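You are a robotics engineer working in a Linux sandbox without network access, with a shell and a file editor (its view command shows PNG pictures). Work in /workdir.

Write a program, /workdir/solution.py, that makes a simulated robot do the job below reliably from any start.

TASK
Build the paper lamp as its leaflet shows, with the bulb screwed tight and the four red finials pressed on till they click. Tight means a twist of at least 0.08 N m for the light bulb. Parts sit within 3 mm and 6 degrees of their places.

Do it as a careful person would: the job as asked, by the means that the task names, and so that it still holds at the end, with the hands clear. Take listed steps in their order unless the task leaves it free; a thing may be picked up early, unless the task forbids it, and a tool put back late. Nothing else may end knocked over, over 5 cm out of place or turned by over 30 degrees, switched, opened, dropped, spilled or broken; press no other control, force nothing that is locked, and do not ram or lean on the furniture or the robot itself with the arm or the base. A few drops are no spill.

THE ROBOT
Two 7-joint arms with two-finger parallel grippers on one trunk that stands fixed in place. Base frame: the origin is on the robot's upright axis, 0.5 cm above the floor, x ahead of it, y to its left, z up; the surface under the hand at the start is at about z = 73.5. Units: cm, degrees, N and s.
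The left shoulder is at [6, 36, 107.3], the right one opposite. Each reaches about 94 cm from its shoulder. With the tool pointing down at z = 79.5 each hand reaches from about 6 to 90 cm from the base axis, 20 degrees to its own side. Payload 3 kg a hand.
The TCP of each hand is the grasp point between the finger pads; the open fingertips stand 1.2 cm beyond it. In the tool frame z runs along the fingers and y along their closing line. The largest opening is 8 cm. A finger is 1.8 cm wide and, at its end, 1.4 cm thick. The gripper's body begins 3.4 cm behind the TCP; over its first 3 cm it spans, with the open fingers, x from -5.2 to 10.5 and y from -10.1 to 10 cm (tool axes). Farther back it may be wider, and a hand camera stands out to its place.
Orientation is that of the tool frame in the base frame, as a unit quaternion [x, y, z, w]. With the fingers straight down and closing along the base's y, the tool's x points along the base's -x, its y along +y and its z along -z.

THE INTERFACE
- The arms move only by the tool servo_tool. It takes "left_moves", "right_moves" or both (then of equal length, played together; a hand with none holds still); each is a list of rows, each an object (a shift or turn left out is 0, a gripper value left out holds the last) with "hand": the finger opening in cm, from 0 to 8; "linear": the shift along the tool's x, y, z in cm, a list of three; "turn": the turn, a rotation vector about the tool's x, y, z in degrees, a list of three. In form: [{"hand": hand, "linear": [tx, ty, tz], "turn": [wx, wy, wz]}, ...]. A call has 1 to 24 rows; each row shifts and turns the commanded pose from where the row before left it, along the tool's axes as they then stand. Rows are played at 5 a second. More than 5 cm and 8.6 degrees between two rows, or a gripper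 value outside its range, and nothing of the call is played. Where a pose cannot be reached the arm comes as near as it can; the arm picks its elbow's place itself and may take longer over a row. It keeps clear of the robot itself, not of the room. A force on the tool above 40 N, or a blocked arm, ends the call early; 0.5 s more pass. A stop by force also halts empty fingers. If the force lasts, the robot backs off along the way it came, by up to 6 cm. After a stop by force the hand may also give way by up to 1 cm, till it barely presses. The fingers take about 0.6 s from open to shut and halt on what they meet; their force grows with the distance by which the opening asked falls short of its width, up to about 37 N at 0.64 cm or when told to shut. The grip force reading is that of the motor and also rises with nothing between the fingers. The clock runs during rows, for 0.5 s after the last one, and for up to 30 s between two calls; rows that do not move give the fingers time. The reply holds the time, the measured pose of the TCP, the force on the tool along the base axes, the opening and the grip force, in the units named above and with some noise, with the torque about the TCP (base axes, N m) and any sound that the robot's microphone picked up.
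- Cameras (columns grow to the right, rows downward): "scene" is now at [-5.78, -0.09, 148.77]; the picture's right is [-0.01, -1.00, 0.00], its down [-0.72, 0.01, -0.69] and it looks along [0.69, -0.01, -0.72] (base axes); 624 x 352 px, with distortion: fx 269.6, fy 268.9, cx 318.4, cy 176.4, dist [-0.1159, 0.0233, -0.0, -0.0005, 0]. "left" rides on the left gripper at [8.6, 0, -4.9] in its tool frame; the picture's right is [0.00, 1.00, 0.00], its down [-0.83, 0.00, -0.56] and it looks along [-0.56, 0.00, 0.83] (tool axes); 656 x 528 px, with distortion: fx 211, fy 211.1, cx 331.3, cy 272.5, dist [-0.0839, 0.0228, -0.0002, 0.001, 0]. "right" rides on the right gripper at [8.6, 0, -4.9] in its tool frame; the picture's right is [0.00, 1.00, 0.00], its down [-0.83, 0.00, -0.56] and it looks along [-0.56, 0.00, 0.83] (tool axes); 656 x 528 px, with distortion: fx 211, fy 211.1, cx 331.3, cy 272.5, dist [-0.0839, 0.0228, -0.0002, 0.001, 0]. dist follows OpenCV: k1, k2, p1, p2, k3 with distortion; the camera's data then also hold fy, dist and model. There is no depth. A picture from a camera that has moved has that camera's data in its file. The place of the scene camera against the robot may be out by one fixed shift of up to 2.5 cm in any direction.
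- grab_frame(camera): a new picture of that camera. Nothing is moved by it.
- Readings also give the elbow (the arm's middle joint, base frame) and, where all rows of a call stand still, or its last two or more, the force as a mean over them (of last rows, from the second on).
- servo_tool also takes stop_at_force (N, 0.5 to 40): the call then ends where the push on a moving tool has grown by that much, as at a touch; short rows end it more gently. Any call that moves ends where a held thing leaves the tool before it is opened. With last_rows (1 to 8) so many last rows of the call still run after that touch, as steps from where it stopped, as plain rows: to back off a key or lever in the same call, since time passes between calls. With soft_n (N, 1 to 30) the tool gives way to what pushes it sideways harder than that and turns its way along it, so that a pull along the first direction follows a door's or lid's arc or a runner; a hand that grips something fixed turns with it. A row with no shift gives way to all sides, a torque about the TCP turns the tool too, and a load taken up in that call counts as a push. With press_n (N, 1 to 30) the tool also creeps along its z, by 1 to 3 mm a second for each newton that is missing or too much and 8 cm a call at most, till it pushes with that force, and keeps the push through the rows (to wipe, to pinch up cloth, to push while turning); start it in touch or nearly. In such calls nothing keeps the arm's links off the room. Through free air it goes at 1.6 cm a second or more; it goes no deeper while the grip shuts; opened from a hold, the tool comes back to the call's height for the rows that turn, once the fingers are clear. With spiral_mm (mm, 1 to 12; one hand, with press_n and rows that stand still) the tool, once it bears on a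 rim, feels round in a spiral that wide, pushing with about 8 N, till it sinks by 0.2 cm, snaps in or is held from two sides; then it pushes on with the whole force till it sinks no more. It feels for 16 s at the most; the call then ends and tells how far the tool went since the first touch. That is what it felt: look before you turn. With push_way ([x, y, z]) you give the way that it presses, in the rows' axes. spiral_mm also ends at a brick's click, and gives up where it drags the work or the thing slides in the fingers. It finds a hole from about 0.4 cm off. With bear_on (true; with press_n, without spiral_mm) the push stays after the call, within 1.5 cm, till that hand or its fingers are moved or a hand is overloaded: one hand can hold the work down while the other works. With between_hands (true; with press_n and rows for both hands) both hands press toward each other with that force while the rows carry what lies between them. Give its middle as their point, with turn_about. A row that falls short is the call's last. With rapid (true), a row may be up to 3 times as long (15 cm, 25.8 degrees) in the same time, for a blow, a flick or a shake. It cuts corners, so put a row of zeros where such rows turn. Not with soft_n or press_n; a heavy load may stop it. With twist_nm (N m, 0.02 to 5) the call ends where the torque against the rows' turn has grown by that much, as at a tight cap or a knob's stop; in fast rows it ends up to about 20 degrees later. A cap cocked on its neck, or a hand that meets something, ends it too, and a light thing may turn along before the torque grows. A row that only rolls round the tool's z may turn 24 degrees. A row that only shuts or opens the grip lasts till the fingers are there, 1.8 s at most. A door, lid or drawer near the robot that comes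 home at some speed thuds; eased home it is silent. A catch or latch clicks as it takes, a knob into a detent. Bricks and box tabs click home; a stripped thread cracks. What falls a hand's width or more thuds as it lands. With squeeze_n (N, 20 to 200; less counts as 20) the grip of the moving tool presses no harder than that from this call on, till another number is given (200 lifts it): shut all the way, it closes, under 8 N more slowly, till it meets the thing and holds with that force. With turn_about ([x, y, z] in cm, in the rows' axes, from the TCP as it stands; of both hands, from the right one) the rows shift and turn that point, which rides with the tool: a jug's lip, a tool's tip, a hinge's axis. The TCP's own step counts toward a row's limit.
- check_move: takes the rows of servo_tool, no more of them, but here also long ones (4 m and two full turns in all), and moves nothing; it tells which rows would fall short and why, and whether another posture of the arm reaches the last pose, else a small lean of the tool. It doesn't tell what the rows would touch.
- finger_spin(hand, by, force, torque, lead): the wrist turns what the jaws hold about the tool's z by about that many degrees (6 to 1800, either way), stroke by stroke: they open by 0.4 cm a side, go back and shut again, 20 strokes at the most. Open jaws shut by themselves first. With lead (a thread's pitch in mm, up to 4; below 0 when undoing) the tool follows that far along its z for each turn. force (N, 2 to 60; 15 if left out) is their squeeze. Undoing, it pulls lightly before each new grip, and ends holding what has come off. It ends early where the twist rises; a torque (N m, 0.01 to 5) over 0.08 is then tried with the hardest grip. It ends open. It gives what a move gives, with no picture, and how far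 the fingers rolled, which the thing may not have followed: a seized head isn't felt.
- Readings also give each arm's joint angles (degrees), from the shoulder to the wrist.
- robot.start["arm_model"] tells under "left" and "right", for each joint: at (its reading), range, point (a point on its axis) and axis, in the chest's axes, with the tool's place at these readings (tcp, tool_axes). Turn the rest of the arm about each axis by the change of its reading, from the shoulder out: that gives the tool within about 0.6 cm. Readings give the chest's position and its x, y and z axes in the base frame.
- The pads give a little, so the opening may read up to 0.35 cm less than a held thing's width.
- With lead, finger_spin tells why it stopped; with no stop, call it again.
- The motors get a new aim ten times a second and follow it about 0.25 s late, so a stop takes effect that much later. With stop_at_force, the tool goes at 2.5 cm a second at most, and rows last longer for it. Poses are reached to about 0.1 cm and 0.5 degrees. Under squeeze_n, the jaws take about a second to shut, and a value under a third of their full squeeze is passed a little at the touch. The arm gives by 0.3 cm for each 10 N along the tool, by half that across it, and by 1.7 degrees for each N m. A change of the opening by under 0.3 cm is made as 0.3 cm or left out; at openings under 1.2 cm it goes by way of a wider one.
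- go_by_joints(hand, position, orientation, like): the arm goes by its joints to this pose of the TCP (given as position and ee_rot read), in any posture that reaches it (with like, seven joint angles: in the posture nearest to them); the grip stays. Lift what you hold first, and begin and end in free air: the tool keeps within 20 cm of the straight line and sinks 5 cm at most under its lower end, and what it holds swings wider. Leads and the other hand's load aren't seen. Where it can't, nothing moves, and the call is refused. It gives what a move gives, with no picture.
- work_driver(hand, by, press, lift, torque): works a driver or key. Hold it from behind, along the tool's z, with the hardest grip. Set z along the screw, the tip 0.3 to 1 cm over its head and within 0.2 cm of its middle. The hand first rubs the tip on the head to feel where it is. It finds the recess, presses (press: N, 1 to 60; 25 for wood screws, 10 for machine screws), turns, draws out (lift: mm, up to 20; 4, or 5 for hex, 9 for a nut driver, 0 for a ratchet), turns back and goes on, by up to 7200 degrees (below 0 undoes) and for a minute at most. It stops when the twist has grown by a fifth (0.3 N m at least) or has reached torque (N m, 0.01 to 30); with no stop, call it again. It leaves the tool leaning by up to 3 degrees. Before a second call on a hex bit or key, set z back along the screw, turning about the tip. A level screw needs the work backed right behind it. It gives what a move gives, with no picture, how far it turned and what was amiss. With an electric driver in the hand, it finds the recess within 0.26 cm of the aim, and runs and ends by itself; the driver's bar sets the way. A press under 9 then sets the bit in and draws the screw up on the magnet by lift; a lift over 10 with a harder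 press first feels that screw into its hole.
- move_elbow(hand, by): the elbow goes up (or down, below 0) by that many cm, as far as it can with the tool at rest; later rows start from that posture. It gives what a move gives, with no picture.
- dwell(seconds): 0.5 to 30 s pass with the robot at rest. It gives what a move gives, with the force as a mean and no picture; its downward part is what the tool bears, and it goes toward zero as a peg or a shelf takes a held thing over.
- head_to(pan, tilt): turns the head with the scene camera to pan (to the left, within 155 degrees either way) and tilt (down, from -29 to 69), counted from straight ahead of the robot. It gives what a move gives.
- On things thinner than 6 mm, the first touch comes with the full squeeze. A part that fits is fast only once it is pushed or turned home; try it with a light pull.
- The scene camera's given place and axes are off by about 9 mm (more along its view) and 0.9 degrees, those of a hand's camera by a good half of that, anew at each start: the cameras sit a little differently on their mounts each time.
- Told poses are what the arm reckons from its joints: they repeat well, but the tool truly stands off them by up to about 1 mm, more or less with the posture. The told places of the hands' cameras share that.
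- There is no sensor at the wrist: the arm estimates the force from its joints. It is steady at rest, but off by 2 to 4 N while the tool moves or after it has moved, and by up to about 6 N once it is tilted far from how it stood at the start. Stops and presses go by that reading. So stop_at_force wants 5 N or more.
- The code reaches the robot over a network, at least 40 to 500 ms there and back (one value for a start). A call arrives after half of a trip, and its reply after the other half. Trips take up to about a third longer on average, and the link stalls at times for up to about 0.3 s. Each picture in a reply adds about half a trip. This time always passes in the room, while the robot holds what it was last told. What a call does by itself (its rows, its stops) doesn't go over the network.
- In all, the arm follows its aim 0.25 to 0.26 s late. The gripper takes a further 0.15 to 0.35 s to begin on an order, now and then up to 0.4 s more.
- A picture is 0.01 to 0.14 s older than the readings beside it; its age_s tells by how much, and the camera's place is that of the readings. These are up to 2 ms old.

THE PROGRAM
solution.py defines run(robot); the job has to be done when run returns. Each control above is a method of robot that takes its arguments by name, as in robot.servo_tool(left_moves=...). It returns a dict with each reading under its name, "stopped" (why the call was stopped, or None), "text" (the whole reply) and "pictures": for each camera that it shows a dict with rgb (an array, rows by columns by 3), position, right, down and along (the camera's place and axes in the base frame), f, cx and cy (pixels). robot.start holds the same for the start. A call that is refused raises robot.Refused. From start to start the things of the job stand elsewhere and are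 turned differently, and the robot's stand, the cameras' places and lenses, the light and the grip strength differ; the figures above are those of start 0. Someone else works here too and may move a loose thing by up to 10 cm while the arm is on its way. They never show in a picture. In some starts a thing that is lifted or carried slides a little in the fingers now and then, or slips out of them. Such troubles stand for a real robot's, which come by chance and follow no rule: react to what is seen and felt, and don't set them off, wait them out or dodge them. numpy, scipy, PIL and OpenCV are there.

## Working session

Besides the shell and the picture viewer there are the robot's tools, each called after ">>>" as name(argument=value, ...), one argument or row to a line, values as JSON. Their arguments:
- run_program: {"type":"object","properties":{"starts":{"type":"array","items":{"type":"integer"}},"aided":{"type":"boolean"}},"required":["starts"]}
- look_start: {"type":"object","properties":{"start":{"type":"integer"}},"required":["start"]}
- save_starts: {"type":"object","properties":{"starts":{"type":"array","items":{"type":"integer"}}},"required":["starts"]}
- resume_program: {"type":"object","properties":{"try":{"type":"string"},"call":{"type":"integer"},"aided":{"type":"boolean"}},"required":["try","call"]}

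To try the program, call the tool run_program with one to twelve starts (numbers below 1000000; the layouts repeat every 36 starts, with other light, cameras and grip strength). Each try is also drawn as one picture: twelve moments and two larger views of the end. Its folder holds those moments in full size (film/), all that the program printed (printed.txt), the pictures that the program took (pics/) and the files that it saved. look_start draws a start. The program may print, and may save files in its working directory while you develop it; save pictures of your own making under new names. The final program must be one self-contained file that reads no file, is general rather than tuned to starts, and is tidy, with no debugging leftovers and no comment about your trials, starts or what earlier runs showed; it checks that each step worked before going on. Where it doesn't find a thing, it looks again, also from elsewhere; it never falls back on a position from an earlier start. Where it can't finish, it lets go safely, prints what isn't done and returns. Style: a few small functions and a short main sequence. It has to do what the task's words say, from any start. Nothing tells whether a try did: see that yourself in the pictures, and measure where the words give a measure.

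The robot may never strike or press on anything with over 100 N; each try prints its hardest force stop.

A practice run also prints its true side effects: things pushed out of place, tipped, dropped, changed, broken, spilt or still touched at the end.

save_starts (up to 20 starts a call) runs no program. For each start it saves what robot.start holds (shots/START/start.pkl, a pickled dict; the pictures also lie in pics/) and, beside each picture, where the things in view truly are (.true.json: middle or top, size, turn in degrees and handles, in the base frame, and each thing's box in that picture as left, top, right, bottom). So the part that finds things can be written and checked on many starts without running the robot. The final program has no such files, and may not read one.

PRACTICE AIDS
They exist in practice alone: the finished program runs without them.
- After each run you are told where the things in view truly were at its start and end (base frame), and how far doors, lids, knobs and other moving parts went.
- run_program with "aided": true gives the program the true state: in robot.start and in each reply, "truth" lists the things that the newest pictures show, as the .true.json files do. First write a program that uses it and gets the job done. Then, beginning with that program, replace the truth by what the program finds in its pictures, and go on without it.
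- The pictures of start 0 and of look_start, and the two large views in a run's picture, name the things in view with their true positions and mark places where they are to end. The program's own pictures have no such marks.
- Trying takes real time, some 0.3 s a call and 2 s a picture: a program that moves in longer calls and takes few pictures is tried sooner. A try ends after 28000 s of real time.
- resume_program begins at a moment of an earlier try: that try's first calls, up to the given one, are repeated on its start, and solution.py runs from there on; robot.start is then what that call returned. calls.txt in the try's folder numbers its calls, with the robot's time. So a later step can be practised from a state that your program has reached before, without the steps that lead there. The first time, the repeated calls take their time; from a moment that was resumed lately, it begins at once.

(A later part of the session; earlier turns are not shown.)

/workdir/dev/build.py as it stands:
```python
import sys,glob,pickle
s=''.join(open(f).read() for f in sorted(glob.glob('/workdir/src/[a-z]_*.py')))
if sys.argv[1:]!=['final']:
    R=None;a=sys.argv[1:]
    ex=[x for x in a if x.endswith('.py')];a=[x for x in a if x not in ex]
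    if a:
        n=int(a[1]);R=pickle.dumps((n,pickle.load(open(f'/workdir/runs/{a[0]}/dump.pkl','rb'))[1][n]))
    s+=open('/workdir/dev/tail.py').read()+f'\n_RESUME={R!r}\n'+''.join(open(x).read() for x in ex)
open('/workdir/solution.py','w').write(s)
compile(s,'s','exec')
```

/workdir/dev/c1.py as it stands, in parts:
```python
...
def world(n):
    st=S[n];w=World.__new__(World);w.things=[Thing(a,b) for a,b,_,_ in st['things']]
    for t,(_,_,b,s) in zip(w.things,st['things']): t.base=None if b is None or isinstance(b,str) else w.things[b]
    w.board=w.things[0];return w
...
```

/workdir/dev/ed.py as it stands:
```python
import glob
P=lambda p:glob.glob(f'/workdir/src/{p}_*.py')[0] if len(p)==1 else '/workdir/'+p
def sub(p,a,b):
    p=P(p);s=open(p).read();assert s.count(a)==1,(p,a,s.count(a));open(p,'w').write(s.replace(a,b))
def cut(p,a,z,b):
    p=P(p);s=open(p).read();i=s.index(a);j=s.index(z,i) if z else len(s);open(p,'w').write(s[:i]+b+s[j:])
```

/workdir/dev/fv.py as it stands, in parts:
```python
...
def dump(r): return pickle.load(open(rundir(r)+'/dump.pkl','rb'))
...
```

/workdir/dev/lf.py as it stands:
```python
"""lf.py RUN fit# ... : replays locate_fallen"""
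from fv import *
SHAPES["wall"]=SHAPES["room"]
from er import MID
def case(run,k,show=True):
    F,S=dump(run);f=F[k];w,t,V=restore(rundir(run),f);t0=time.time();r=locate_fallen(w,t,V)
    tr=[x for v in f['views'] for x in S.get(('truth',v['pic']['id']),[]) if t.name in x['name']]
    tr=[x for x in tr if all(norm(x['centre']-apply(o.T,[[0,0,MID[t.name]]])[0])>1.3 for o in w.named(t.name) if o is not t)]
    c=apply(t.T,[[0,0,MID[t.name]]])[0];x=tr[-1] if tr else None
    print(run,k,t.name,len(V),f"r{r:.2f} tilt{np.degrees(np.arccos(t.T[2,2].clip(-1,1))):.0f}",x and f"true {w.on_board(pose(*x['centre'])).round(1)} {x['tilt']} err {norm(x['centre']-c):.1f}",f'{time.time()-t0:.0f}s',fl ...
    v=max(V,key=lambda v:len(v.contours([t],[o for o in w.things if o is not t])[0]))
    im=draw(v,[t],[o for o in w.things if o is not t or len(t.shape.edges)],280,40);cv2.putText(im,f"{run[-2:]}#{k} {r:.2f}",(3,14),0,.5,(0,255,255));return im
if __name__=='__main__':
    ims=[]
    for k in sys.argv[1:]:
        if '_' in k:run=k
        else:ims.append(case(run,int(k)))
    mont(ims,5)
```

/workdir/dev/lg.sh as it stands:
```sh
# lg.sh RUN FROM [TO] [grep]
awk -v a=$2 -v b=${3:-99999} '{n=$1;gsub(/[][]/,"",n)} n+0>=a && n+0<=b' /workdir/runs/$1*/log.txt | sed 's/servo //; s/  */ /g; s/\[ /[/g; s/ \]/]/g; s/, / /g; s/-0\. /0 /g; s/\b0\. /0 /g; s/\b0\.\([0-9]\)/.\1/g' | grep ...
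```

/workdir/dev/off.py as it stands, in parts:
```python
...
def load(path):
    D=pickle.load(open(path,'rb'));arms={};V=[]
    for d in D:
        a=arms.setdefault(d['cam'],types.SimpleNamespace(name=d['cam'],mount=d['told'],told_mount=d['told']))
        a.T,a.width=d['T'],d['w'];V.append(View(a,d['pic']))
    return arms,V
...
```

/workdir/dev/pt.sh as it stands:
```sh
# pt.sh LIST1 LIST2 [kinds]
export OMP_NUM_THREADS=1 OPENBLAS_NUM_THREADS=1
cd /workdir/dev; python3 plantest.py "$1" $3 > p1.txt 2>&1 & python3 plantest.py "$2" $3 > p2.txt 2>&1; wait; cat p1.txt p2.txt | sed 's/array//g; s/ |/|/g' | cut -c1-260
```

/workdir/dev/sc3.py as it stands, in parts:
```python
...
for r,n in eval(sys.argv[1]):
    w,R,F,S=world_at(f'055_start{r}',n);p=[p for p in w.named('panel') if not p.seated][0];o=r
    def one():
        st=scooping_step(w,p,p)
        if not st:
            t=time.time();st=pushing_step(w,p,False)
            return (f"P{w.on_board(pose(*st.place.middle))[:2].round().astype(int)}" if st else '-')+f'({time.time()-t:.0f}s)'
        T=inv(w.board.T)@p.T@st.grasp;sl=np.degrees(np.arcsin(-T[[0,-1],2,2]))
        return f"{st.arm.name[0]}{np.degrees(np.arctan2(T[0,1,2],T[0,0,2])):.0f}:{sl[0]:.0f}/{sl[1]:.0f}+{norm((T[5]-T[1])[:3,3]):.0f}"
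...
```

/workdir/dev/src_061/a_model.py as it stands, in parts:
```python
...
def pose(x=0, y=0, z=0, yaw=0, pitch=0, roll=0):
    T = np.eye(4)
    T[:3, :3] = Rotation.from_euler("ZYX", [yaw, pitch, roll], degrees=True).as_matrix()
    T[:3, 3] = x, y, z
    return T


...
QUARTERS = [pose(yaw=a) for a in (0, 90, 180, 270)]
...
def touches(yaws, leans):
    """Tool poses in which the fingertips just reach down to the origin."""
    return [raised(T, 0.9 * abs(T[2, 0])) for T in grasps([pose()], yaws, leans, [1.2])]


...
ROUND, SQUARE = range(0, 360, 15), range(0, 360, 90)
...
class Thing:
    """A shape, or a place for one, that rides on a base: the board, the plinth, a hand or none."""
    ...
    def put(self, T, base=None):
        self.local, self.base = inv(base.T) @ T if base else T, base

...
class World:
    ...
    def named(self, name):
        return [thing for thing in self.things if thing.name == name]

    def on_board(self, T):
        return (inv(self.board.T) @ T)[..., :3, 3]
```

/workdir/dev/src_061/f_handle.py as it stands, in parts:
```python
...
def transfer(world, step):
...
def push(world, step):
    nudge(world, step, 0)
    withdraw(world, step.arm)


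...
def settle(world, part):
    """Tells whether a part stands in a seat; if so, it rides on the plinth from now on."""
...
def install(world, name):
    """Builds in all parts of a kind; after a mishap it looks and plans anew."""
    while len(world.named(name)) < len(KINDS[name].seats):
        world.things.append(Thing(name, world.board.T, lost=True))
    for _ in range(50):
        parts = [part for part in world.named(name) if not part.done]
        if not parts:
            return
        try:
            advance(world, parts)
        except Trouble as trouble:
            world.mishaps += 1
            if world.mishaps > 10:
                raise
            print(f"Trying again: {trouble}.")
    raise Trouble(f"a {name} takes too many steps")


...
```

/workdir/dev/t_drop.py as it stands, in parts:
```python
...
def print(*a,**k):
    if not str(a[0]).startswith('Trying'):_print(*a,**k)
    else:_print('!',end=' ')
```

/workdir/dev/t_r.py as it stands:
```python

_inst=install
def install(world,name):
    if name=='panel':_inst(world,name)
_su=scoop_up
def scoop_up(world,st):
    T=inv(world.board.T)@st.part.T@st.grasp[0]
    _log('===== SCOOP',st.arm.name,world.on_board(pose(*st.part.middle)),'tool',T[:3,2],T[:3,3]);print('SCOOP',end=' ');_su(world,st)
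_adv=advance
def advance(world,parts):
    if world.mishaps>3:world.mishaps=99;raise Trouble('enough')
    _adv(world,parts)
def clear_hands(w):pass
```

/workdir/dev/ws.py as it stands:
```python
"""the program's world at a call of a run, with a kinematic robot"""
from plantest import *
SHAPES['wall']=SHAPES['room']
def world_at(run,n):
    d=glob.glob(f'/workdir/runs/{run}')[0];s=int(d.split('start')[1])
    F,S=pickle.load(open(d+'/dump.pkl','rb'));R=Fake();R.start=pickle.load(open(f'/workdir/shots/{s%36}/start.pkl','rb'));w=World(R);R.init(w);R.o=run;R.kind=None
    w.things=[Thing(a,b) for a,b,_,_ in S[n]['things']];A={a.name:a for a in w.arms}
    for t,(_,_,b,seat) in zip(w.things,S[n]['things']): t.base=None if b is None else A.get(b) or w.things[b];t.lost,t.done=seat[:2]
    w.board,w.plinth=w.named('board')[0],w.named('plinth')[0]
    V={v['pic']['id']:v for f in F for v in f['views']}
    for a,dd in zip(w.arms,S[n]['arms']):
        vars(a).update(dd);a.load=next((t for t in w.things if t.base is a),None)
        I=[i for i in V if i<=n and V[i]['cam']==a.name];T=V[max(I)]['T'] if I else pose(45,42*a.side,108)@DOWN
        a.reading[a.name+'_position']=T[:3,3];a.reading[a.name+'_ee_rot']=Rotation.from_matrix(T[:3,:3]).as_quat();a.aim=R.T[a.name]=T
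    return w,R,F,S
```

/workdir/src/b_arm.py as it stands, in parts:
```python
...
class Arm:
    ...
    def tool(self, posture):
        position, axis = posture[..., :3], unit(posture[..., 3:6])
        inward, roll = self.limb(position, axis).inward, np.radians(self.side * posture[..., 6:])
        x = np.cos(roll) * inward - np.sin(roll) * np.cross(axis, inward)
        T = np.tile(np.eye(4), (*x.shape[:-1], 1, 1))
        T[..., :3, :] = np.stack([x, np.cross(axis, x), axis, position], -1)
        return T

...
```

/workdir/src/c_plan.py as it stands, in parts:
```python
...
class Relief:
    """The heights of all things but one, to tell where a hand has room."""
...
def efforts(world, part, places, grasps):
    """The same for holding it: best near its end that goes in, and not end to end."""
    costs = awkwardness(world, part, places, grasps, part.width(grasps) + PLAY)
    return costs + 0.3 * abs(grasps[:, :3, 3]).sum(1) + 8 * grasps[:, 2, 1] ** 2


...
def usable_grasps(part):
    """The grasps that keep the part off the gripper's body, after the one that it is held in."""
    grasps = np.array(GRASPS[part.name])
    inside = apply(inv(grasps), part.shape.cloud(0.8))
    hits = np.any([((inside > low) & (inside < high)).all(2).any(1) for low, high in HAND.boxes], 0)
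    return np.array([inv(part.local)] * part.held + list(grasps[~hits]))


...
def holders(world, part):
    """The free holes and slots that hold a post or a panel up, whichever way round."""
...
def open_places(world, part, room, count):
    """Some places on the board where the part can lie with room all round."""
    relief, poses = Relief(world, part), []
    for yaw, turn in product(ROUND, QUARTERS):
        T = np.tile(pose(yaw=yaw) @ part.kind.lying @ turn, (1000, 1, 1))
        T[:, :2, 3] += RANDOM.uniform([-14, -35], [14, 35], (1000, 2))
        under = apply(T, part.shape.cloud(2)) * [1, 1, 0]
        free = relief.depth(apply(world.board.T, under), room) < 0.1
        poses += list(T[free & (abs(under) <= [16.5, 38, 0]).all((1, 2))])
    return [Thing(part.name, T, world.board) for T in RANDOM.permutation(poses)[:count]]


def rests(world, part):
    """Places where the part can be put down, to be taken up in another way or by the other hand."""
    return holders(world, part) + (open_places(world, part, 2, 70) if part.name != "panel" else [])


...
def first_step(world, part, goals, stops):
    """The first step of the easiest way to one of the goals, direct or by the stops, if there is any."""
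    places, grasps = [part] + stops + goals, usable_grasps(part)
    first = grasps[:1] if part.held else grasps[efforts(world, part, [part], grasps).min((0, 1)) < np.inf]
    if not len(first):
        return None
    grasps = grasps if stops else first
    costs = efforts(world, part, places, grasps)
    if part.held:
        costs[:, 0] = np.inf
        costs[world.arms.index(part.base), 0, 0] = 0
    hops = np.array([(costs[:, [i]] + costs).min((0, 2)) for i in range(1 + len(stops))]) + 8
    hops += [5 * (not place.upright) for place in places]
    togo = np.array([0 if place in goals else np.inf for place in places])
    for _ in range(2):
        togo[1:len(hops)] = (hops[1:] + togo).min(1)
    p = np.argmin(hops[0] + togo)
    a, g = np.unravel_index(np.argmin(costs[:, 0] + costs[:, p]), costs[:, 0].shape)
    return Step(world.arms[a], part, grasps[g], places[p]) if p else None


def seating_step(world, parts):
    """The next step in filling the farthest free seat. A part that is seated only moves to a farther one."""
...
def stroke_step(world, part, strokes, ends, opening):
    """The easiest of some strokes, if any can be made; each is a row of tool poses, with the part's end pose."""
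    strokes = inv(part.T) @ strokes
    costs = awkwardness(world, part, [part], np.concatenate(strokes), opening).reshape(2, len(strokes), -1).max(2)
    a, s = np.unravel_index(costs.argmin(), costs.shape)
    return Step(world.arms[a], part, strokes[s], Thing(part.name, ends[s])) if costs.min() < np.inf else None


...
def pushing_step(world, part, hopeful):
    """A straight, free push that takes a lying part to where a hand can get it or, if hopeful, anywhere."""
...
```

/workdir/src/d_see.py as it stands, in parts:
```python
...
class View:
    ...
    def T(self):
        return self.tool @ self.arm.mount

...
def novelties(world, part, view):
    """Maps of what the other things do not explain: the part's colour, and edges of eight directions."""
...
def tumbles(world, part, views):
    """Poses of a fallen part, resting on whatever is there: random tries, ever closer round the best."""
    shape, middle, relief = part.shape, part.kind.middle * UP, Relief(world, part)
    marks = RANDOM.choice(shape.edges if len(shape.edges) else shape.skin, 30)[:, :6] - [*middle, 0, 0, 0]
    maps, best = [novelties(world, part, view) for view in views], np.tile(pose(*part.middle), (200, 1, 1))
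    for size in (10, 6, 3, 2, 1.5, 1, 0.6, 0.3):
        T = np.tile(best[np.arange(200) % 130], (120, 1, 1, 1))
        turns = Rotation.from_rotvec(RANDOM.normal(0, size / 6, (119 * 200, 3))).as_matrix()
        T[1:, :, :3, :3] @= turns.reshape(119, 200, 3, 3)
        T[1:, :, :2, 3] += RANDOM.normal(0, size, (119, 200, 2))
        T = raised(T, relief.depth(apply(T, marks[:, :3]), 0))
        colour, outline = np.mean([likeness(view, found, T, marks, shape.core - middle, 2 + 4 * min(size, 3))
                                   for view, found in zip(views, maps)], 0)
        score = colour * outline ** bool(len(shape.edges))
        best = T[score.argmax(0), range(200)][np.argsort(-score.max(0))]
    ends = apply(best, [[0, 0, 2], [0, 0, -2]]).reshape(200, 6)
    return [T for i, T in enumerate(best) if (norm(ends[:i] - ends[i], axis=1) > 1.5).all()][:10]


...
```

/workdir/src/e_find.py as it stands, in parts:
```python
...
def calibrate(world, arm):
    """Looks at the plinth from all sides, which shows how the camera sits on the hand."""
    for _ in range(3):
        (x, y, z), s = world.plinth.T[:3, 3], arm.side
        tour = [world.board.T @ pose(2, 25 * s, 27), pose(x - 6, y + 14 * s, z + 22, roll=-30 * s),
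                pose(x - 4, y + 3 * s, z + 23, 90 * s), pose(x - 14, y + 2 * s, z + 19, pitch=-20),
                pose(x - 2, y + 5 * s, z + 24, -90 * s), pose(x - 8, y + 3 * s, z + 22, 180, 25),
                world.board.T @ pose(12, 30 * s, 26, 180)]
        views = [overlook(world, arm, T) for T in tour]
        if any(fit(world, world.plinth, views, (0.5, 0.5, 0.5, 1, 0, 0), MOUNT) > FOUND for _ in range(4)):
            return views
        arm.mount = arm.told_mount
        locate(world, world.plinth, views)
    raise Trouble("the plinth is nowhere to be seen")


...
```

```bash
cd /workdir/dev; export OMP_NUM_THREADS=1; (python3 lf.py 049_start218 108 108 > o1.txt &) ; sleep 40; python3 lf.py 049_start218 107 107 107 049_start213 99; cat o1.txt
```

```text
049_start218 107 panel 4 r0.40 tilt90 true [  5.1 -11.    8.1] 24 err 24.3 14s
049_start218 107 panel 4 r0.39 tilt90 true [  5.1 -11.    8.1] 24 err 24.3 14s
049_start218 107 panel 4 r0.41 tilt90 true [  5.1 -11.    8.1] 24 err 24.3 13s
049_start213 99 panel 8 r0.51 tilt90 true [-38.8 -11.5 -71.7] 90 err 93.9 17s
049_start218 108 panel 8 r0.31 tilt90 true [  5.1 -11.    8.1] 24 err 21.9 20s
049_start218 108 panel 8 r0.31 tilt90 true [  5.1 -11.    8.1] 24 err 21.9 19s
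```

View /workdir/dev/m.png

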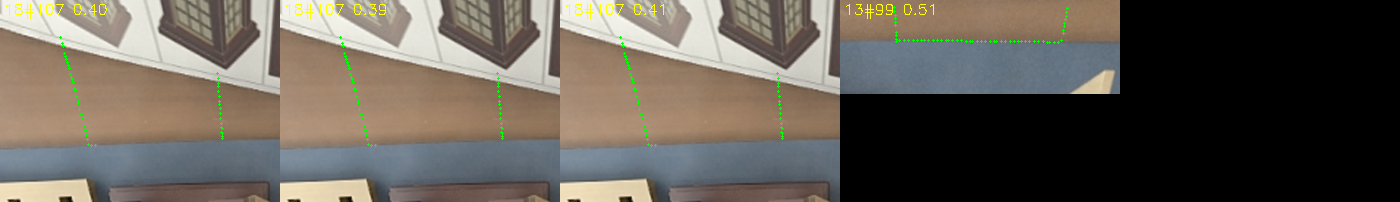

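```bash
cd /workdir/dev; python3 - <<'E'
from ed import *
sub('d','''    maps, best = [novelties(world, part, view) for view in views], np.tile(pose(*part.middle), (200, 1, 1))
''','''    maps = [novelties(world, part, view) for view in views]
    best = np.array(100 * [pose(*part.middle), pose(*views[0].tool[:3, 3])])
''')
E
export OMP_NUM_THREADS=1; python3 lf.py 049_start218 107 107 107 108 > o1.txt & python3 lf.py 062_start238 7 7 7 3; wait; cat o1.txt; sh lg.sh 049_start218 200 380 "LOCATE|SEARCH|TROUBLE|====="
```

```text
062_start238 7 panel 4 r0.37 tilt79 true [ 15.  -11.7   3.8] 104 err 45.9 13s
062_start238 7 panel 4 r0.76 tilt76 true [ 15.  -11.7   3.8] 104 err 0.1 15s
062_start238 7 panel 4 r0.78 tilt76 true [ 15.  -11.7   3.8] 104 err 0.1 12s
062_start238 3 panel 4 r0.79 tilt83 true [  4.6 -15.4   2.7] 83 err 0.1 10s
049_start218 107 panel 4 r0.38 tilt90 true [  5.1 -11.    8.1] 24 err 24.3 14s
049_start218 107 panel 4 r0.42 tilt90 true [  5.1 -11.    8.1] 24 err 24.3 14s
049_start218 107 panel 4 r0.39 tilt90 true [  5.1 -11.    8.1] 24 err 24.3 14s
049_start218 108 panel 8 r0.31 tilt90 true [  5.1 -11.    8.1] 24 err 21.9 18s
[206] ===== pane@206r10/10 [5.99 -16.51 .01] -> [10.2 .02 3.21] grasp [0 0 14.1 0 -10. 0.]
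[222] TROUBLE the panel is not in the right hand ['insert' 'travel' 'go' 'call' 'check_load']
[236] LOCATE #103 panel 4 .85
[236] SEARCHED panel [.99 -10.08 6.86] tilt25 err .1 true tilt 25
[236] ===== pane@236r2/0 [6.01 -22.12 .05] -> [10.2 .02 3.21] grasp [0 0 14.1 0 0 0.]
[251] TROUBLE the panel is not in the right hand ['insert' 'travel' 'go' 'call' 'check_load']
[265] LOCATE #107 panel 4 .36
[287] LOCATE #108 panel 8 .44
[302] LOCATE #109 panel 12 .43
[321] LOCATE #110 panel 16 .35
[339] LOCATE #111 panel 20 .36
[373] LOCATE #112 panel 24 .42
[373] SEARCHED panel [22.38 -6.06 -.48] tilt90 err 19.9 true tilt 24
[373] ===== pane@373r27/10* [2.47 -12.82 .09] -> [6. -22.1 0.] grasp [4.4 0 14.8 0 10. 0.]
```

```bash
cd /workdir; python3 dev/build.py 055_start238 306 dev/t_r.py
```

```text
(no output)
```

>>> resume_program(
  try="055_start238",
  call=306,
  aided=true,
)

```text
start 238: the program ran to its end; ended at 737 s after 64 calls; force stops 0; side effects: none; picture: runs/063_start238/film.png
truly, at the start (base frame, cm): lamp plinth middle [49.3, 2.2, 76.6], turned -84.0 degrees; grooved post middle [53.2, 35.8, 83.5], turned -84.0 degrees; grooved post middle [53.8, 29.6, 83.5], turned 6.0 degrees; grooved post middle [54.5, 23.5, 83.5], turned 6.0 degrees; grooved post middle [55.2, 17.3, 83.5], turned -84.0 degrees; paper panel middle [53.0, -14.3, 81.4], turned -174.0 degrees; paper panel middle [53.6, -19.8, 81.4], turned -174.0 degrees; paper panel middle [54.2, -25.4, 81.4], turned -174.0 degrees; paper panel middle [54.8, -31.0, 81.4], turned -174.0 degrees; top frame middle [37.7, 38.5, 74.7], turned -109.0 degrees; light bulb middle [32.8, 6.5, 75.5], turned 156.0 degrees; red finial middle [43.1, -32.5, 75.2], turned 146.0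 degrees; red finial middle [35.3, -8.2, 75.2], turned 94.0 degrees; red finial middle [35.9, -4.3, 75.2], turned 76.0 degrees; red finial middle [36.6, -24.9, 75.2], turned -6.0 degrees; paper lamp leaflet middle [76.7, 6.5, 86.3], turned -95.0 degrees
truly, at the end (base frame, cm): lamp plinth middle [49.3, 2.2, 76.6], turned -84.0 degrees; grooved post middle [42.4, 7.7, 85.2], turned -83.0 degrees; grooved post middle [43.8, -4.7, 85.2], turned 6.0 degrees; grooved post middle [54.7, 9.1, 85.2], turned -173.0 degrees; grooved post middle [56.1, -3.2, 85.2], turned 96.0 degrees; paper panel middle [55.4, 2.9, 84.7], turned 96.0 degrees; paper panel middle [49.9, -3.9, 84.7], turned -173.0 degrees; paper panel middle [48.5, 8.3, 84.7], turned -174.0 degrees; paper panel middle [43.2, 1.5, 84.7], turned -84.0 degrees; top frame middle [37.7, 38.6, 74.7], turned -109.0 degrees; light bulb middle [31.8, 5.0, 75.5], turned -136.0 degrees; red finial middle [43.1, -32.5, 75.2], turned 146.0 degrees; red finial middle [35.3, -8.2, 75.2], turned 94.0 degrees; red finial middle [35.9, -4.3, 75.2], turned 76.0 degrees; red finial middle [36.6, -24.9, 75.2], turned -6.0 degrees; blue work board middle [45.3, 1.8, 74.3], turned -84.0 degrees
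SCOOP The lamp is built.
END calls 370 clock 737 cpu 13
```

```bash
cd /workdir; python3 dev/build.py 055_start237 315 dev/t_r.py
```

```text
(no output)
```

>>> resume_program(
  try="055_start237",
  call=315,
  aided=true,
)

```text
start 237: the program ran to its end; ended at 651 s after 70 calls; force stops 0; side effects: none; picture: runs/064_start237/film.png
truly, at the start (base frame, cm): lamp plinth middle [69.7, -4.9, 77.5], turned 99.0 degrees; grooved post middle [84.4, 28.2, 84.4], turned -89.0 degrees; grooved post middle [84.5, 22.0, 84.4], turned 1.0 degrees; grooved post middle [84.7, 15.8, 84.4], turned 1.0 degrees; grooved post middle [84.8, 9.6, 84.4], turned -89.0 degrees; paper panel middle [80.1, -21.7, 82.4], turned -179.0 degrees; paper panel middle [80.3, -27.3, 82.4], turned -179.0 degrees; paper panel middle [80.4, -32.9, 82.4], turned -179.0 degrees; paper panel middle [80.6, -38.5, 82.4], turned -179.0 degrees; top frame middle [70.4, 29.5, 75.6], turned -104.0 degrees; light bulb middle [68.9, -17.8, 76.4], turned 125.0 degrees; red finial middle [65.0, -36.3, 76.1], turned -41.0 degrees; red finial middle [73.8, -40.5, 76.1], turned 2.0 degrees; red finial middle [60.2, -37.9, 76.1], turned -30.0 degrees; red finial middle [65.8, -41.6, 76.1], turned 41.0 degrees
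truly, at the end (base frame, cm): lamp plinth middle [69.7, -4.9, 77.5], turned 99.0 degrees; grooved post middle [62.6, 0.3, 86.1], turned -81.0 degrees; grooved post middle [76.8, -10.0, 86.1], turned 99.0 degrees; grooved post middle [64.5, -11.9, 86.1], turned 9.0 degrees; grooved post middle [74.8, 2.2, 86.1], turned -170.0 degrees; paper panel middle [75.8, -3.9, 85.6], turned -81.0 degrees; paper panel middle [70.6, -10.9, 85.6], turned 9.0 degrees; paper panel middle [68.7, 1.2, 85.6], turned -171.0 degrees; paper panel middle [63.5, -5.8, 85.6], turned -81.0 degrees; top frame middle [70.4, 29.5, 75.6], turned -104.0 degrees; light bulb middle [68.9, -17.8, 76.4], turned 124.0 degrees; red finial middle [65.0, -36.3, 76.1], turned -41.0 degrees; red finial middle [73.8, -40.5, 76.1], turned 2.0 degrees; red finial middle [60.2, -37.9, 76.1], turned -30.0 degrees; red finial middle [65.8, -41.6, 76.1], turned 41.0 degrees; blue work board middle [73.7, -5.1, 75.2], turned -89.0 degrees
SCOOP The lamp is built.
END calls 385 clock 651 cpu 17
```

```bash
cd /workdir/dev; sh lg.sh 055_start238 0 310 "====="; cat t_drop.py t_p.py t_t.py; cat ../runs/050_start238/printed.txt | sort | uniq -c
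```

```text
[55] ===== post@55l0/0 [11.52 14.41 .1] -> [10.24 -6.2 1.77] grasp [0 0 15.7 90. 0 0.]
[95] ===== post@95l0/0 [11.51 20.62 .09] -> [10.29 6.19 1.76] grasp [0 0 15.7 0 0 0.]
[133] ===== post@133l0/0 [11.51 26.86 .14] -> [-2.15 -6.19 1.74] grasp [0 0 15.7 0 0 0.]
[162] ===== post@162l0/0 [11.52 33.07 .14] -> [-2.18 6.22 1.76] grasp [0 0 15.7 0 0 0.]
[189] ===== pane@189l10/10 [5.97 -16.54 -.03] -> [10.26 0 3.19] grasp [0 0 14.1 0 -10. 0.]
[218] ===== pane@218r2/0 [5.94 -22.18 -.01] -> [3.99 -6.13 3.21] grasp [0 0 14.1 0 0 0.]
[248] ===== pane@248r2/0 [5.93 -27.77 -0.] -> [3.89 6.24 3.23] grasp [0 0 14.1 0 0 0.]
[277] ===== pane@277r2/0 [5.94 -33.39 -0.] -> [-2.26 0 3.24] grasp [0 0 14.1 0 0 0.]

# ---- practice harness: lets parts fall from the own fingers, to test the recovery
_D=dict(rng=None,due=False,count={},P=_DROPS)
_tr2=transfer
def transfer(world,st):
    if _D['rng'] is None:_D['rng']=np.random.default_rng(int(abs(world.plinth.T[:3,3].sum())*1e4))
    _D['due']=_D['rng'].random()<_D['P'].get(st.part.name,0) and not _D['count'].get(id(st.part));_D['world']=world
    _tr2(world,st)
_go=go
def go(world,arm,goal):
    if not(arm.load and _D['due']):return _go(world,arm,goal)
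    _D['due']=False;_D['count'][id(arm.load)]=1;P=route(world,arm,goal);k=_D['rng'].integers(1,len(P)+1)
    if k>2:follow(arm,P[:k-2])
    rows=[]
    for i,T in enumerate((P+P[-1:]*3)[max(k-2,0):k+2]):
        c=inv(arm.aim)@T;f=min(1,4.8/(norm(c[:3,3])+1e-6),8.3/(norm(turn_of(c))+1e-6));arm.aim=between(arm.aim,T,f)
        rows.append(dict(linear=(f*c[:3,3]).tolist(),turn=(f*turn_of(c)).tolist(),**(dict(hand=min(8,arm.opening+.7)) if i else {})))
    arm.robot.servo_tool(**{arm.name+'_moves':rows});_log('DROP',arm.load.name,world.on_board(arm.load.T));print('DROP',end=' ')
    arm.call('servo_tool',**{arm.name+'_moves':[dict(hand=0.)]})
_adv=advance
def advance(world,parts):
    try:_adv(world,parts)
    except Trouble as e:
        if ('no hand can take' in str(e) and world.mishaps>=4) or 'nowhere' in str(e):
            world.mishaps=0
            for t in world.things:
                if t.lost:t.lost=False;t.done=True;_log('GIVEUP',t.name);print('GIVEUP',end=' ')
        else:raise
_print=print
def print(*a,**k):
    if not str(a[0]).startswith('Trying'):_print(*a,**k)
    else:_print('!',end=' ')
_DROPS=dict(panel=.7)

_inst=install
def install(world,name):
    if name in('post','panel'):_inst(world,name)
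_ins=insert
def insert(world,arm,place):
    part=arm.load
    if part.name!='panel' or sum(p.done for p in world.named('panel'))<3:return _ins(world,arm,place)
    T=world.board.T@pose(6,-30.5,1.9,roll=-14)
    T=min([T@q@inv(part.local) for q in QUARTERS[::2]],key=lambda T:norm(turn_of(inv(T)@arm.T)))
    go(world,arm,T);follow(arm,[T]);arm.load=None;part.put(world.board.T@pose(6,-30.5,1.9,roll=-90));arm.grip(4);follow(arm,[raised(T,6)])
    search(world,part);arm.grip(3);arm.grip(2);raise KeyError('laid')
def clear_hands(w):pass
      1 Stopping: a post lies where no hand can take it. Not done: post, panel, frame, finial.
      9 Trying again: a post lies where no hand can take it.
      1 Trying again: the fingers met something by the post.
      1 Trying again: the post is not in the left hand.
```

```bash
cd /workdir/dev; cat > q.py <<'E'
from ws import *
for r,n in ((238,133),(238,162),(237,150),(244,130)):
    w,R,F,S=world_at(f'055_start{r}',[k for k in range(n,n+40) if k in pickle.load(open(f'/workdir/runs/055_start{r}/dump.pkl','rb'))[1]][0])
    for a in w.arms:
        if a.load:a.load.put(a.load.T);p=a.load;a.load=None;break
    else:p=[p for p in w.named('post') if not p.seated][0]
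    o=f'{r}:'
    for x,y,a in((7.88,20,90),(7.88,20,-90),(7.88,28,90),(7.5,20,90),(15.12,22,90)):
        p.put(w.board.T@pose(x,y,0,a)@p.kind.lying);t=time.time()
        st=seating_step(w,[p])
        o+=f" {st.arm.name[0]}{st.grasp[:3,3].round(1)}->{w.on_board(st.place.T).round()}{'U'*int(st.place.upright)}" if st else ' -'
        o+=f'({time.time()-t:.0f}s)'
    print(o.replace('  ',' '),flush=True)
E
python3 q.py
```

```text
238: -(5s) -(5s) -(2s) -(5s) -(5s)
238: -(3s) -(3s) -(1s) -(3s) -(3s)
237: l[-1.7 0.  9. ]->[ 7. 19. 1.](3s) l[-1.7 0.  7. ]->[ 1. 17. 1.](3s) -(2s) l[-1.7 0.  7. ]->[ 4. 19. 1.](3s) -(2s)
244: -(6s) l[-1.7 0.  7. ]->[ 7. 19. 1.](6s) -(2s) l[-1.7 0.  7. ]->[-15. -17.  1.](3s) l[-1.7 0.  9. ]->[-13. 20.  1.](3s)
```

```bash
cd /workdir/dev; cat > q.py <<'E'
from ws import *
w,R,F,S=world_at('055_start238',162)
p=[p for p in w.named('post') if not p.seated][0]
for x,y,a in((7.88,20,90),(7.88,20,-90),(7.88,28,90),(15.12,22,90)):
    p.put(w.board.T@pose(x,y,0,a)@p.kind.lying)
    G=usable_grasps(p);c=efforts(w,p,[p],G).min((0,1));ok=np.flatnonzero(c<np.inf);print(x,y,a,[(G[i][:3,3].round(1),round(c[i],1)) for i in ok])
    t=time.time();op=open_places(w,p,2,70);print(len(op),len(open_places(w,p,1,70)),len(open_places(w,p,.5,70)))
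    if len(ok) and op:print((efforts(w,p,op,G[ok]).min((0,2))<np.inf).sum())
    st=pushing_step(w,p,False);print('push',st and w.on_board(pose(*st.place.middle)))
for t in w.things:print(t.name,w.on_board(t.T).round(),end=' ')
E
python3 q.py
```

```text
7.88 20 90 [(array([-1.7,  0. ,  7. ]), np.float64(2.8)), (array([-1.7,  0. ,  9. ]), np.float64(3.5)), (array([-1.7,  0. , 11. ]), np.float64(4.2))]
70 70 70
4
push [ 7.93 18.    1.2 ]
7.88 20 -90 [(array([-1.7,  0. ,  7. ]), np.float64(3.9)), (array([-1.7,  0. ,  9. ]), np.float64(4.7))]
70 70 70
2
push None
7.88 28 90 []
70 70 70
push [ 7.93 26.    1.2 ]
15.12 22 90 [(array([-1.7,  0. ,  7. ]), np.float64(2.6)), (array([-1.7,  0. ,  9. ]), np.float64(3.2)), (array([-1.7,  0. , 11. ]), np.float64(3.8))]
70 70 70
9
push [15.17 20.    1.2 ]
board [0. 0. 0.] room [0. 0. 0.] post [10. -6.  2.] post [10.  6.  2.] post [-2. -6.  2.] post [15. 13.  1.] panel [  6. -17.  -0.] panel [  6. -22.  -0.] panel [  6. -28.  -0.] panel [  6. -33.  -0.] leaflet [22.  3. -1.] plinth [ 4.  0. -0.] frame [-4. 37. -0.] bulb [-15.   8.   1.] finial [-12. -26.  -0.] finial [-11.  -9.  -0.] finial [-10.  -5.  -0.] finial [ -6. -34.  -0.] 
```

```bash
cd /workdir/dev; python3 - <<'E'
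from ed import *
sub('c','''    """Some places on the board where the part can lie with room all round."""
    relief, poses = Relief(world, part), []
    for yaw, turn in product(ROUND, QUARTERS):
        T = np.tile(pose(yaw=yaw) @ part.kind.lying @ turn, (1000, 1, 1))
''','''    """Some places on the board where the part can lie with room all round, without being rolled over."""
    relief, poses, sides = Relief(world, part), [], part.kind.lying @ QUARTERS
    alike = sides[:, 2, :3] @ part.T[2, :3]
    for yaw, side in product(ROUND, sides[alike > alike.max() - 0.9]):
        T = np.tile(pose(yaw=yaw) @ side, (1000, 1, 1))
''')
E
cat > q.py <<'E'
from ws import *
for r,n in ((238,133),(238,162),(237,150),(244,130)):
    w,R,F,S=world_at(f'055_start{r}',[k for k in range(n,n+40) if k in pickle.load(open(f'/workdir/runs/055_start{r}/dump.pkl','rb'))[1]][0])
    for a in w.arms:
        if a.load:a.load.put(a.load.T);p=a.load;a.load=None;break
    else:p=[p for p in w.named('post') if not p.seated][0]
    o=f'{r}:'
    for x,y,a in((7.88,20,90),(7.88,20,-90),(7.88,28,90),(7.5,20,90),(15.12,22,90)):
        p.put(w.board.T@pose(x,y,0,a)@p.kind.lying);t=time.time()
        st=seating_step(w,[p])
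        o+=f" {st.arm.name[0]}{st.grasp[:3,3].round(1)}->{w.on_board(st.place.T).round()}{'U'*int(st.place.upright)}" if st else ' -'
        o+=f'({time.time()-t:.0f}s)'
    print(o.replace('  ',' '),flush=True)
E
python3 q.py
```

```text
238: -(4s) -(4s) -(1s) -(4s) -(4s)
238: -(2s) l[-1.7 0.  7. ]->[ 6. 12. 1.](2s) -(0s) -(2s) -(2s)
237: l[-1.7 0.  9. ]->[ 2. 20. 1.](2s) l[-1.7 0.  7. ]->[ 2. 20. 1.](2s) -(1s) l[-1.7 0.  7. ]->[ 4. 18. 1.](2s) -(1s)
244: l[-1.7 0.  7. ]->[ 6. 20. 1.](2s) l[-1.7 0.  7. ]->[ 4. 19. 1.](2s) -(1s) l[-1.7 0.  7. ]->[ 5. 20. 1.](2s) l[-1.7 0.  7. ]->[ 4. 19. 1.](2s)
```

```bash
cd /workdir/dev; cat > q.py <<'E'
from ws import *
for n in (133,162):
  w,R,F,S=world_at('055_start238',n)
  p=[p for p in w.named('post') if not p.seated][0]
  p.put(w.board.T@pose(7.88,20,0,90)@p.kind.lying)
  G=usable_grasps(p);c0=efforts(w,p,[p],G);H=holders(w,p);cH=efforts(w,p,H,G).min(1)
  for room in (2,1.2):
    op=open_places(w,p,room,300);c=efforts(w,p,op,G)
    a=(c+c0).min((0,2))<np.inf;b=(c+cH[:,None]).min((0,2))<np.inf
    M=np.array([w.on_board(pose(*o.middle))[:2] for o in op])
    print(n,room,len(op),a.sum(),b.sum(),(a&b).sum(),np.histogram(M[:,1],range(-40,41,10))[0],M[a].round().tolist()[:12])
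E
python3 q.py
```

```text
133 2 195 1 39 0 [  0  25   5   0   0  36 129   0] [[-9.0, -20.0]]
133 1.2 300 23 48 0 [  0  55  33   0   0  71 141   0] [[-9.0, -20.0], [-8.0, -19.0], [-9.0, -19.0], [6.0, 21.0], [6.0, 23.0], [-7.0, -16.0], [-10.0, -20.0], [-9.0, -17.0], [6.0, 20.0], [-11.0, -18.0], [-9.0, -19.0], [-7.0, -14.0]]
162 2 183 6 46 1 [  0  19   6   0   0  42 116   0] [[-10.0, -20.0], [-9.0, -20.0], [-9.0, -19.0], [-9.0, -19.0], [6.0, 21.0], [-9.0, -18.0]]
162 1.2 300 10 68 0 [  0  64  22   0   0  82 132   0] [[-10.0, -17.0], [-8.0, -17.0], [6.0, 21.0], [-9.0, -22.0], [-10.0, -20.0], [-8.0, -19.0], [-10.0, -18.0], [-9.0, -17.0], [-7.0, -16.0], [-9.0, -18.0]]
```

```bash
cd /workdir/dev; python3 - <<'E'
from ed import *
sub('c','''    return holders(world, part) + (open_places(world, part, 2, 70) if part.name != "panel" else [])
''','''    room = 8 / (4 + world.mishaps)
    return holders(world, part) + (open_places(world, part, room, 70) if part.name != "panel" else [])
''')
sub('c','''    for _ in range(2):
        togo''','''    for _ in range(3):
        togo''')
E
cat > q.py <<'E'
from ws import *
for r,n in ((238,133),(238,162)):
  for m in (1,3):
    w,R,F,S=world_at(f'055_start{r}',n);w.mishaps=m
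    p=[p for p in w.named('post') if not p.seated][0]
    o=f'{r}:'
    for x,y,a in((7.88,20,90),(7.88,20,-90),(7.88,26,90),(7.5,20,90),(15.12,22,90)):
        p.put(w.board.T@pose(x,y,0,a)@p.kind.lying);t=time.time()
        st=seating_step(w,[p])
        o+=f" {st.arm.name[0]}{st.grasp[:3,3].round(1)}->{w.on_board(st.place.T).round()}{'U'*int(st.place.upright)}" if st else ' -'
        o+=f'({time.time()-t:.0f}s)'
    print(o.replace('  ',' '),flush=True)
E
python3 q.py
```

```text
238: l[-1.7 0. 11. ]->[ 0. -12.  1.](2s) l[-1.7 0.  7. ]->[ 6. 12. 1.](4s) -(1s) -(4s) -(4s)
238: -(4s) l[-1.7 0.  7. ]->[-16. -20.  1.](2s) -(1s) l[-1.7 0. 11. ]->[ 1. -11.  1.](4s) -(4s)
238: -(2s) l[-1.7 0.  7. ]->[ 6. 11. 1.](2s) -(2s) l[-1.7 0.  7. ]->[ 6. 11. 1.](2s) -(2s)
238: -(2s) l[-1.7 0.  7. ]->[-16. -16.  1.](2s) l[-1.7 0.  7. ]->[ 6. 12. 1.](2s) -(2s) -(2s)
```

```bash
cd /workdir; sh dev/lg.sh 055_start244 0 200 "====="; cat > dev/t_w.py <<'E'

_inst=install
def install(world,name):
    if name!='post':return
    p=[p for p in world.named('post') if not p.done and not settle(world,p)][0]
    places=[Thing('post',pose(5.6,y,0,a)@p.kind.lying@q,world.board) for y in (20,21,22) for a in (90,-90) for q in QUARTERS]
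    transfer(world,first_step(world,p,places,[]))
    x,y,z=world.on_board(pose(*p.middle))
    tips=[world.board.T@pose(u,y,0.4) for u in np.linspace(x-3.6,5.3,5)]
    strokes=[tips@t for t in touches((90,270),range(-30,31,15))]
    push(world,stroke_step(world,p,strokes,[p.T]*len(strokes),0));p.lost=True;world.mishaps=1
    _inst(world,name)
def clear_hands(w):pass
E
```

```text
[64] ===== post@64l0/0 [11.51 14.4 .18] -> [-4.92 -7.08 1.79] grasp [0 0 15.7 90. 0 0.]
[97] ===== post@97l0/0 [11.51 20.62 .14] -> [-4. 5.27 1.78] grasp [0 0 15.7 0 0 0.]
[126] ===== post@126l0/0 [11.52 26.84 .14] -> [-17.28 -6.13 1.82] grasp [0 0 15.7 0 0 0.]
[154] ===== post@154l0/0 [11.51 33.05 .14] -> [-16.43 6.15 1.8] grasp [0 0 15.7 0 0 0.]
[192] ===== pane@192r2/0 [5.99 -16.46 -.01] -> [-4.5 -.91 3.22] grasp [0 0 14.1 0 0 0.]
```

```bash
cd /workdir; python3 - <<'E'
s=open('dev/t_w.py').read().replace("if not p.done and not settle(world,p)","if not p.done")
open('dev/t_w.py','w').write(s)
E
python3 dev/build.py 055_start244 154 dev/t_w.py
```

```text
(no output)
```

>>> resume_program(
  try="055_start244",
  call=154,
  aided=true,
)

```text
start 244: the program ran to its end; ended at 259 s after 2 calls; force stops 0; side effects: none; picture: runs/065_start244/film.png
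truly, at the start (base frame, cm): lamp plinth middle [47.2, 5.1, 78.1], turned 8.0 degrees; grooved post middle [61.6, 42.5, 85.0], turned -77.0 degrees; grooved post middle [62.9, 36.5, 85.0], turned 13.0 degrees; grooved post middle [64.3, 30.4, 85.0], turned 13.0 degrees; grooved post middle [65.6, 24.4, 85.0], turned -77.0 degrees; paper panel middle [67.1, -7.2, 82.9], turned -167.0 degrees; paper panel middle [68.3, -12.7, 82.9], turned -167.0 degrees; paper panel middle [69.5, -18.2, 82.9], turned -167.0 degrees; paper panel middle [70.8, -23.6, 82.9], turned -167.0 degrees; top frame middle [49.0, 39.8, 76.1], turned -176.0 degrees; light bulb middle [57.7, 21.4, 76.9], turned -117.0 degrees; red finial middle [53.9, -6.9, 76.7], turned 129.0 degrees; red finial middle [59.2, 8.7, 76.7], turned 55.0 degrees; red finial middle [58.8, -20.7, 76.7], turned -5.0 degrees; blue work board middle [57.6, 7.8, 75.8], turned -77.0 degrees; paper lamp leaflet middle [89.4, 10.9, 87.8], turned -83.0 degrees
truly, at the end (base frame, cm): lamp plinth middle [47.2, 5.1, 78.1], turned 8.0 degrees; grooved post middle [61.6, 42.5, 85.0], turned -77.0 degrees; grooved post middle [42.0, -1.9, 86.7], turned 8.0 degrees; grooved post middle [52.4, 12.1, 86.7], turned -172.0 degrees; grooved post middle [54.2, -0.1, 86.7], turned 98.0 degrees; paper panel middle [67.1, -7.2, 82.9], turned -167.0 degrees; paper panel middle [68.3, -12.7, 82.9], turned -167.0 degrees; paper panel middle [69.5, -18.2, 82.9], turned -167.0 degrees; paper panel middle [70.8, -23.6, 82.9], turned -167.0 degrees; top frame middle [49.0, 39.8, 76.1], turned -176.0 degrees; light bulb middle [57.7, 21.4, 76.9], turned -117.0 degrees; red finial middle [53.9, -6.9, 76.7], turned 129.0 degrees; red finial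 middle [76.3, -25.8, 76.7], turned 102.0 degrees; red finial middle [59.2, 8.7, 76.7], turned 55.0 degrees; red finial middle [58.8, -20.7, 76.7], turned -5.0 degrees; blue work board middle [57.6, 7.8, 75.8], turned -77.0 degrees

EXC AttributeError("'NoneType' object has no attribute 'part'") ['run:1513', 'run:1434', 'install:1525', 'transfer:1481']
END calls 156 clock 0 cpu 1
```

```bash
cd /workdir; python3 dev/build.py 055_start238 162 dev/t_w.py
```

```text
(no output)
```

>>> resume_program(
  try="055_start238",
  call=162,
  aided=true,
)

```text
start 238: the program ran to its end; ended at 1582 s after 531 calls; force stops 0; side effects: none; picture: runs/066_start238/film.png
truly, at the start (base frame, cm): lamp plinth middle [49.3, 2.2, 76.6], turned -84.0 degrees; grooved post middle [53.2, 35.8, 83.5], turned -84.0 degrees; grooved post middle [53.8, 29.6, 83.5], turned 6.0 degrees; grooved post middle [54.5, 23.5, 83.5], turned 6.0 degrees; grooved post middle [55.2, 17.3, 83.5], turned -84.0 degrees; paper panel middle [53.0, -14.3, 81.4], turned -174.0 degrees; paper panel middle [53.6, -19.8, 81.4], turned -174.0 degrees; paper panel middle [54.2, -25.4, 81.4], turned -174.0 degrees; paper panel middle [54.8, -31.0, 81.4], turned -174.0 degrees; top frame middle [37.7, 38.5, 74.7], turned -109.0 degrees; light bulb middle [32.8, 6.5, 75.5], turned 156.0 degrees; red finial middle [43.1, -32.5, 75.2], turned 146.0 degrees; red finial middle [35.3, -8.2, 75.2], turned 94.0 degrees; red finial middle [35.9, -4.3, 75.2], turned 76.0 degrees; red finial middle [36.6, -24.9, 75.2], turned -6.0 degrees; paper lamp leaflet middle [76.7, 6.5, 86.3], turned -95.0 degrees
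truly, at the end (base frame, cm): lamp plinth middle [49.3, 2.2, 76.6], turned -84.0 degrees; grooved post middle [42.4, 7.7, 85.2], turned -84.0 degrees; grooved post middle [43.7, -4.7, 85.2], turned 6.0 degrees; grooved post middle [54.8, 9.0, 85.2], turned -174.0 degrees; grooved post middle [56.1, -3.3, 85.2], turned 96.0 degrees; paper panel middle [53.0, -14.3, 81.4], turned -174.0 degrees; paper panel middle [53.6, -19.9, 81.4], turned -174.0 degrees; paper panel middle [54.2, -25.4, 81.4], turned -174.0 degrees; paper panel middle [54.8, -31.0, 81.4], turned -174.0 degrees; top frame middle [37.7, 38.5, 74.7], turned -109.0 degrees; light bulb middle [31.8, 5.0, 75.5], turned -136.0 degrees; red finial middle [43.1, -32.5, 75.2], turned 146.0 degrees; red finial middle [35.3, -8.2, 75.2], turned 94.0 degrees; red finial middle [35.9, -4.3, 75.2], turned 76.0 degrees; red finial middle [36.6, -24.9, 75.2], turned -6.0 degrees; blue work board middle [45.3, 1.8, 74.3], turned -84.0 degrees
Trying again: a post lies where no hand can take it.
Trying again: a post lies where no hand can take it.
Trying again: a post lies where no hand can take it.
Trying again: the fingers met something by the post.
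Trying again: the fingers met something by the post.
Trying again: the fingers met something by the post.
Trying again: the fingers met something by the post.
Trying again: the left hand was stopped on its way.
The lamp is built.
END calls 693 clock 1581 cpu 278
```

```bash
cd /workdir; sh dev/lg.sh 066 0 700 "=====|SEARCHED|TROUBLE|row |block"
```

```text
[164] ===== post@164l40/50* [11.52 33.07 .14] -> [5.6 11.1 1.2] grasp [-.5 0 15.7 0 -40. 0.]
[192] l t369 7 6 [47.99 29.04 75.6] F [-1.0 1.3 -.7] w 2.4 j3 -2.4 row 6 (left): F as was asked gap0.30
[196] ===== SLIDE post right [5.62 19.94 1.18] -> [5.62 19.94 1.18]
[210] r t402 9 9 [46.45 21.91 75.52] F [.0 1.2 3.4] w .0 j3 -.4 row 5 (right): F as was aske 
[232] SEARCHED post [6.43 20.45 1.18] tilt90 err .1 true tilt 90
[232] ===== SLIDE post left [6.43 19.9 1.18] -> [6.48 17.9 1.18]
[244] l t500 9 9 [48.52 31.81 76.46] F [-1.1 1.5 .6] w .0 j3 2.6 row 9 (left): F as was asked 
[245] TROUBLE a post lies where no hand can take it ['run' 'install' 'install' 'advance' 'work_free']
[260] SEARCHED post [6.44 18.47 1.17] tilt90 err .2 true tilt 90
[260] ===== post@260l0/0* [6.55 9.02 1.17] -> [5.92 12.03 1.2] grasp [-1.7 0 7. 180. 90. 0.]
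[282] l t586 8 6 [49.24 21.39 76.78] F [-.5 1.1 .6] w 2.32 j3 1.2 row 7 (left): F as was asked gap0.33
[300] SEARCHED post [5.94 21.41 1.1] tilt90 err .2 true tilt 90
[300] ===== SLIDE post right [5.94 20.86 1.1] -> [7.94 20.92 1.1]
[320] TROUBLE a post lies where no hand can take it ['run' 'install' 'install' 'advance' 'work_free']
[341] SEARCHED post [7.67 21.46 1.08] tilt90 err .1 true tilt 90
[341] ===== SLIDE post left [7.67 20.91 1.08] -> [7.99 18.93 1.08]
[350] TROUBLE a post lies where no hand can take it ['run' 'install' 'install' 'advance' 'work_free']
[365] SEARCHED post [7.5 19.99 1.09] tilt90 err .1 true tilt 90
[365] ===== SLIDE post right [7.5 19.44 1.09] -> [7.97 21.38 1.09]
[381] r t875 10 7 [49.61 13.61 77.23] F [-1.6 .3 1.0] w .0 j3 1.1 row 7 (right): F as was aske 
[382] TROUBLE the fingers met something by the post ['work_free' 'push' 'push' 'nudge' 'reach']
[382] ===== SLIDE post right [7.37 19.47 1.09] -> [7.83 21.41 1.09]
[388] r t899 10 7 [49.52 13.45 77.23] F [-1.4 -1.3 2.3] w .0 j3 2.4 row 6 (right): F as was aske 
[389] TROUBLE the fingers met something by the post ['work_free' 'push' 'push' 'nudge' 'reach']
[389] ===== SLIDE post right [7.32 19.4 1.08] -> [7.78 21.35 1.08]
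[395] r t925 10 7 [49.61 13.62 77.25] F [.3 .3 2.6] w .0 j3 3.4 row 6 (right): F as was aske 
[396] TROUBLE the fingers met something by the post ['work_free' 'push' 'push' 'nudge' 'reach']
[396] ===== SLIDE post right [7.34 19.41 1.09] -> [7.81 21.35 1.09]
[402] r t950 10 7 [49.54 13.53 77.25] F [1.4 .5 2.2] w .0 j3 4.1 row 7 (right): F as was aske 
[403] TROUBLE the fingers met something by the post ['work_free' 'push' 'push' 'nudge' 'reach']
[403] ===== post@403l0/0* [7.42 10.51 1.1] -> [-14.72 -15.34 1.2] grasp [-1.7 0 7. 180. 90. 0.]
[434] l t1020 8 6 [38.9 -12.5 76.87] F [-.4 -.6 .5] w 2.32 j3 -.4 row 7 (left): F as was asked gap0.33
[460] SEARCHED post [-5.66 -12.89 1.17] tilt90 err .1 true tilt 90
[460] ===== post@460l30/30* [-14.8 -15.31 1.17] -> [-.88 25.27 1.2] grasp [-.6 0 4.6 0 60. 180.]
[483] TROUBLE the left hand was stopped on its way ['transfer' 'insert' 'travel' 'go' 'follow']
[483] ===== post@483l8/30* [-21.3 -25.85 34.95] -> [2.64 15.89 1.2] grasp [-.6 0 4.7 -.2 59.9 179.7]
[497] l t1176 7 6 [42.58 20.81 75.75] F [-.7 -.6 2.5] w 2.4 j3 .7 row 6 (left): F as was asked gap0.25
[518] SEARCHED post [-4.06 22.52 1.08] tilt90 err .1 true tilt 90
[518] ===== post@518r0/0* [2.6 15.81 1.08] -> [-14.81 16.19 1.2] grasp [-.7 0 5. 180. 90. 0.]
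[587] SEARCHED post [-5.42 18.78 1.06] tilt90 err .2 true tilt 90
[587] ===== post@587l30/60* [-14.56 16.35 1.06] -> [11.5 20.6 .1] grasp [-.7 0 15.5 0 -60. 0.]
[610] l t1434 13 5 [54.55 24.24 91.1] F [-.7 .4 -1.0] w 2.4 j3 10.5 row 10 (left): F as was aske gap2.21
[619] l t1448 13 5 [54.47 24.1 90.88] F [-.8 .6 -3.0] w 2.4 j3 10.3 row 12 (left): F as was aske gap2.24
[628] l t1461 13 5 [54.54 23.89 90.91] F [-.2 .6 -2.6] w 2.4 j3 10.3 row 12 (left): F as was aske gap2.22
[637] l t1474 12 5 [54.66 24.23 91.12] F [-1.3 1.3 -.1] w 2.4 j3 9.9 row 10 (left): F as was aske gap2.20
[648] l t1491 7 6 [54.35 24.02 89.63] F [-.2 .4 -.6] w 2.4 j3 9.9 row 6 (left): F as was asked gap0.28
[667] SEARCHED post [11.41 20.63 9.67] tilt0 err .1 true tilt 0
[667] ===== post@667l10/10 [11.41 20.63 .22] -> [-2.22 6.18 1.9] grasp [0 0 15.7 0 10. 0.]
```

```bash
cd /workdir/dev; python3 - <<'E'
from ed import *
sub('f','world.mishaps > 10','world.mishaps > 15')
E
cd ..; timeout 575 sh dev/pt.sh "range(0,18)" "range(18,36)" | cut -c1-200
```

```text
(no output)
```

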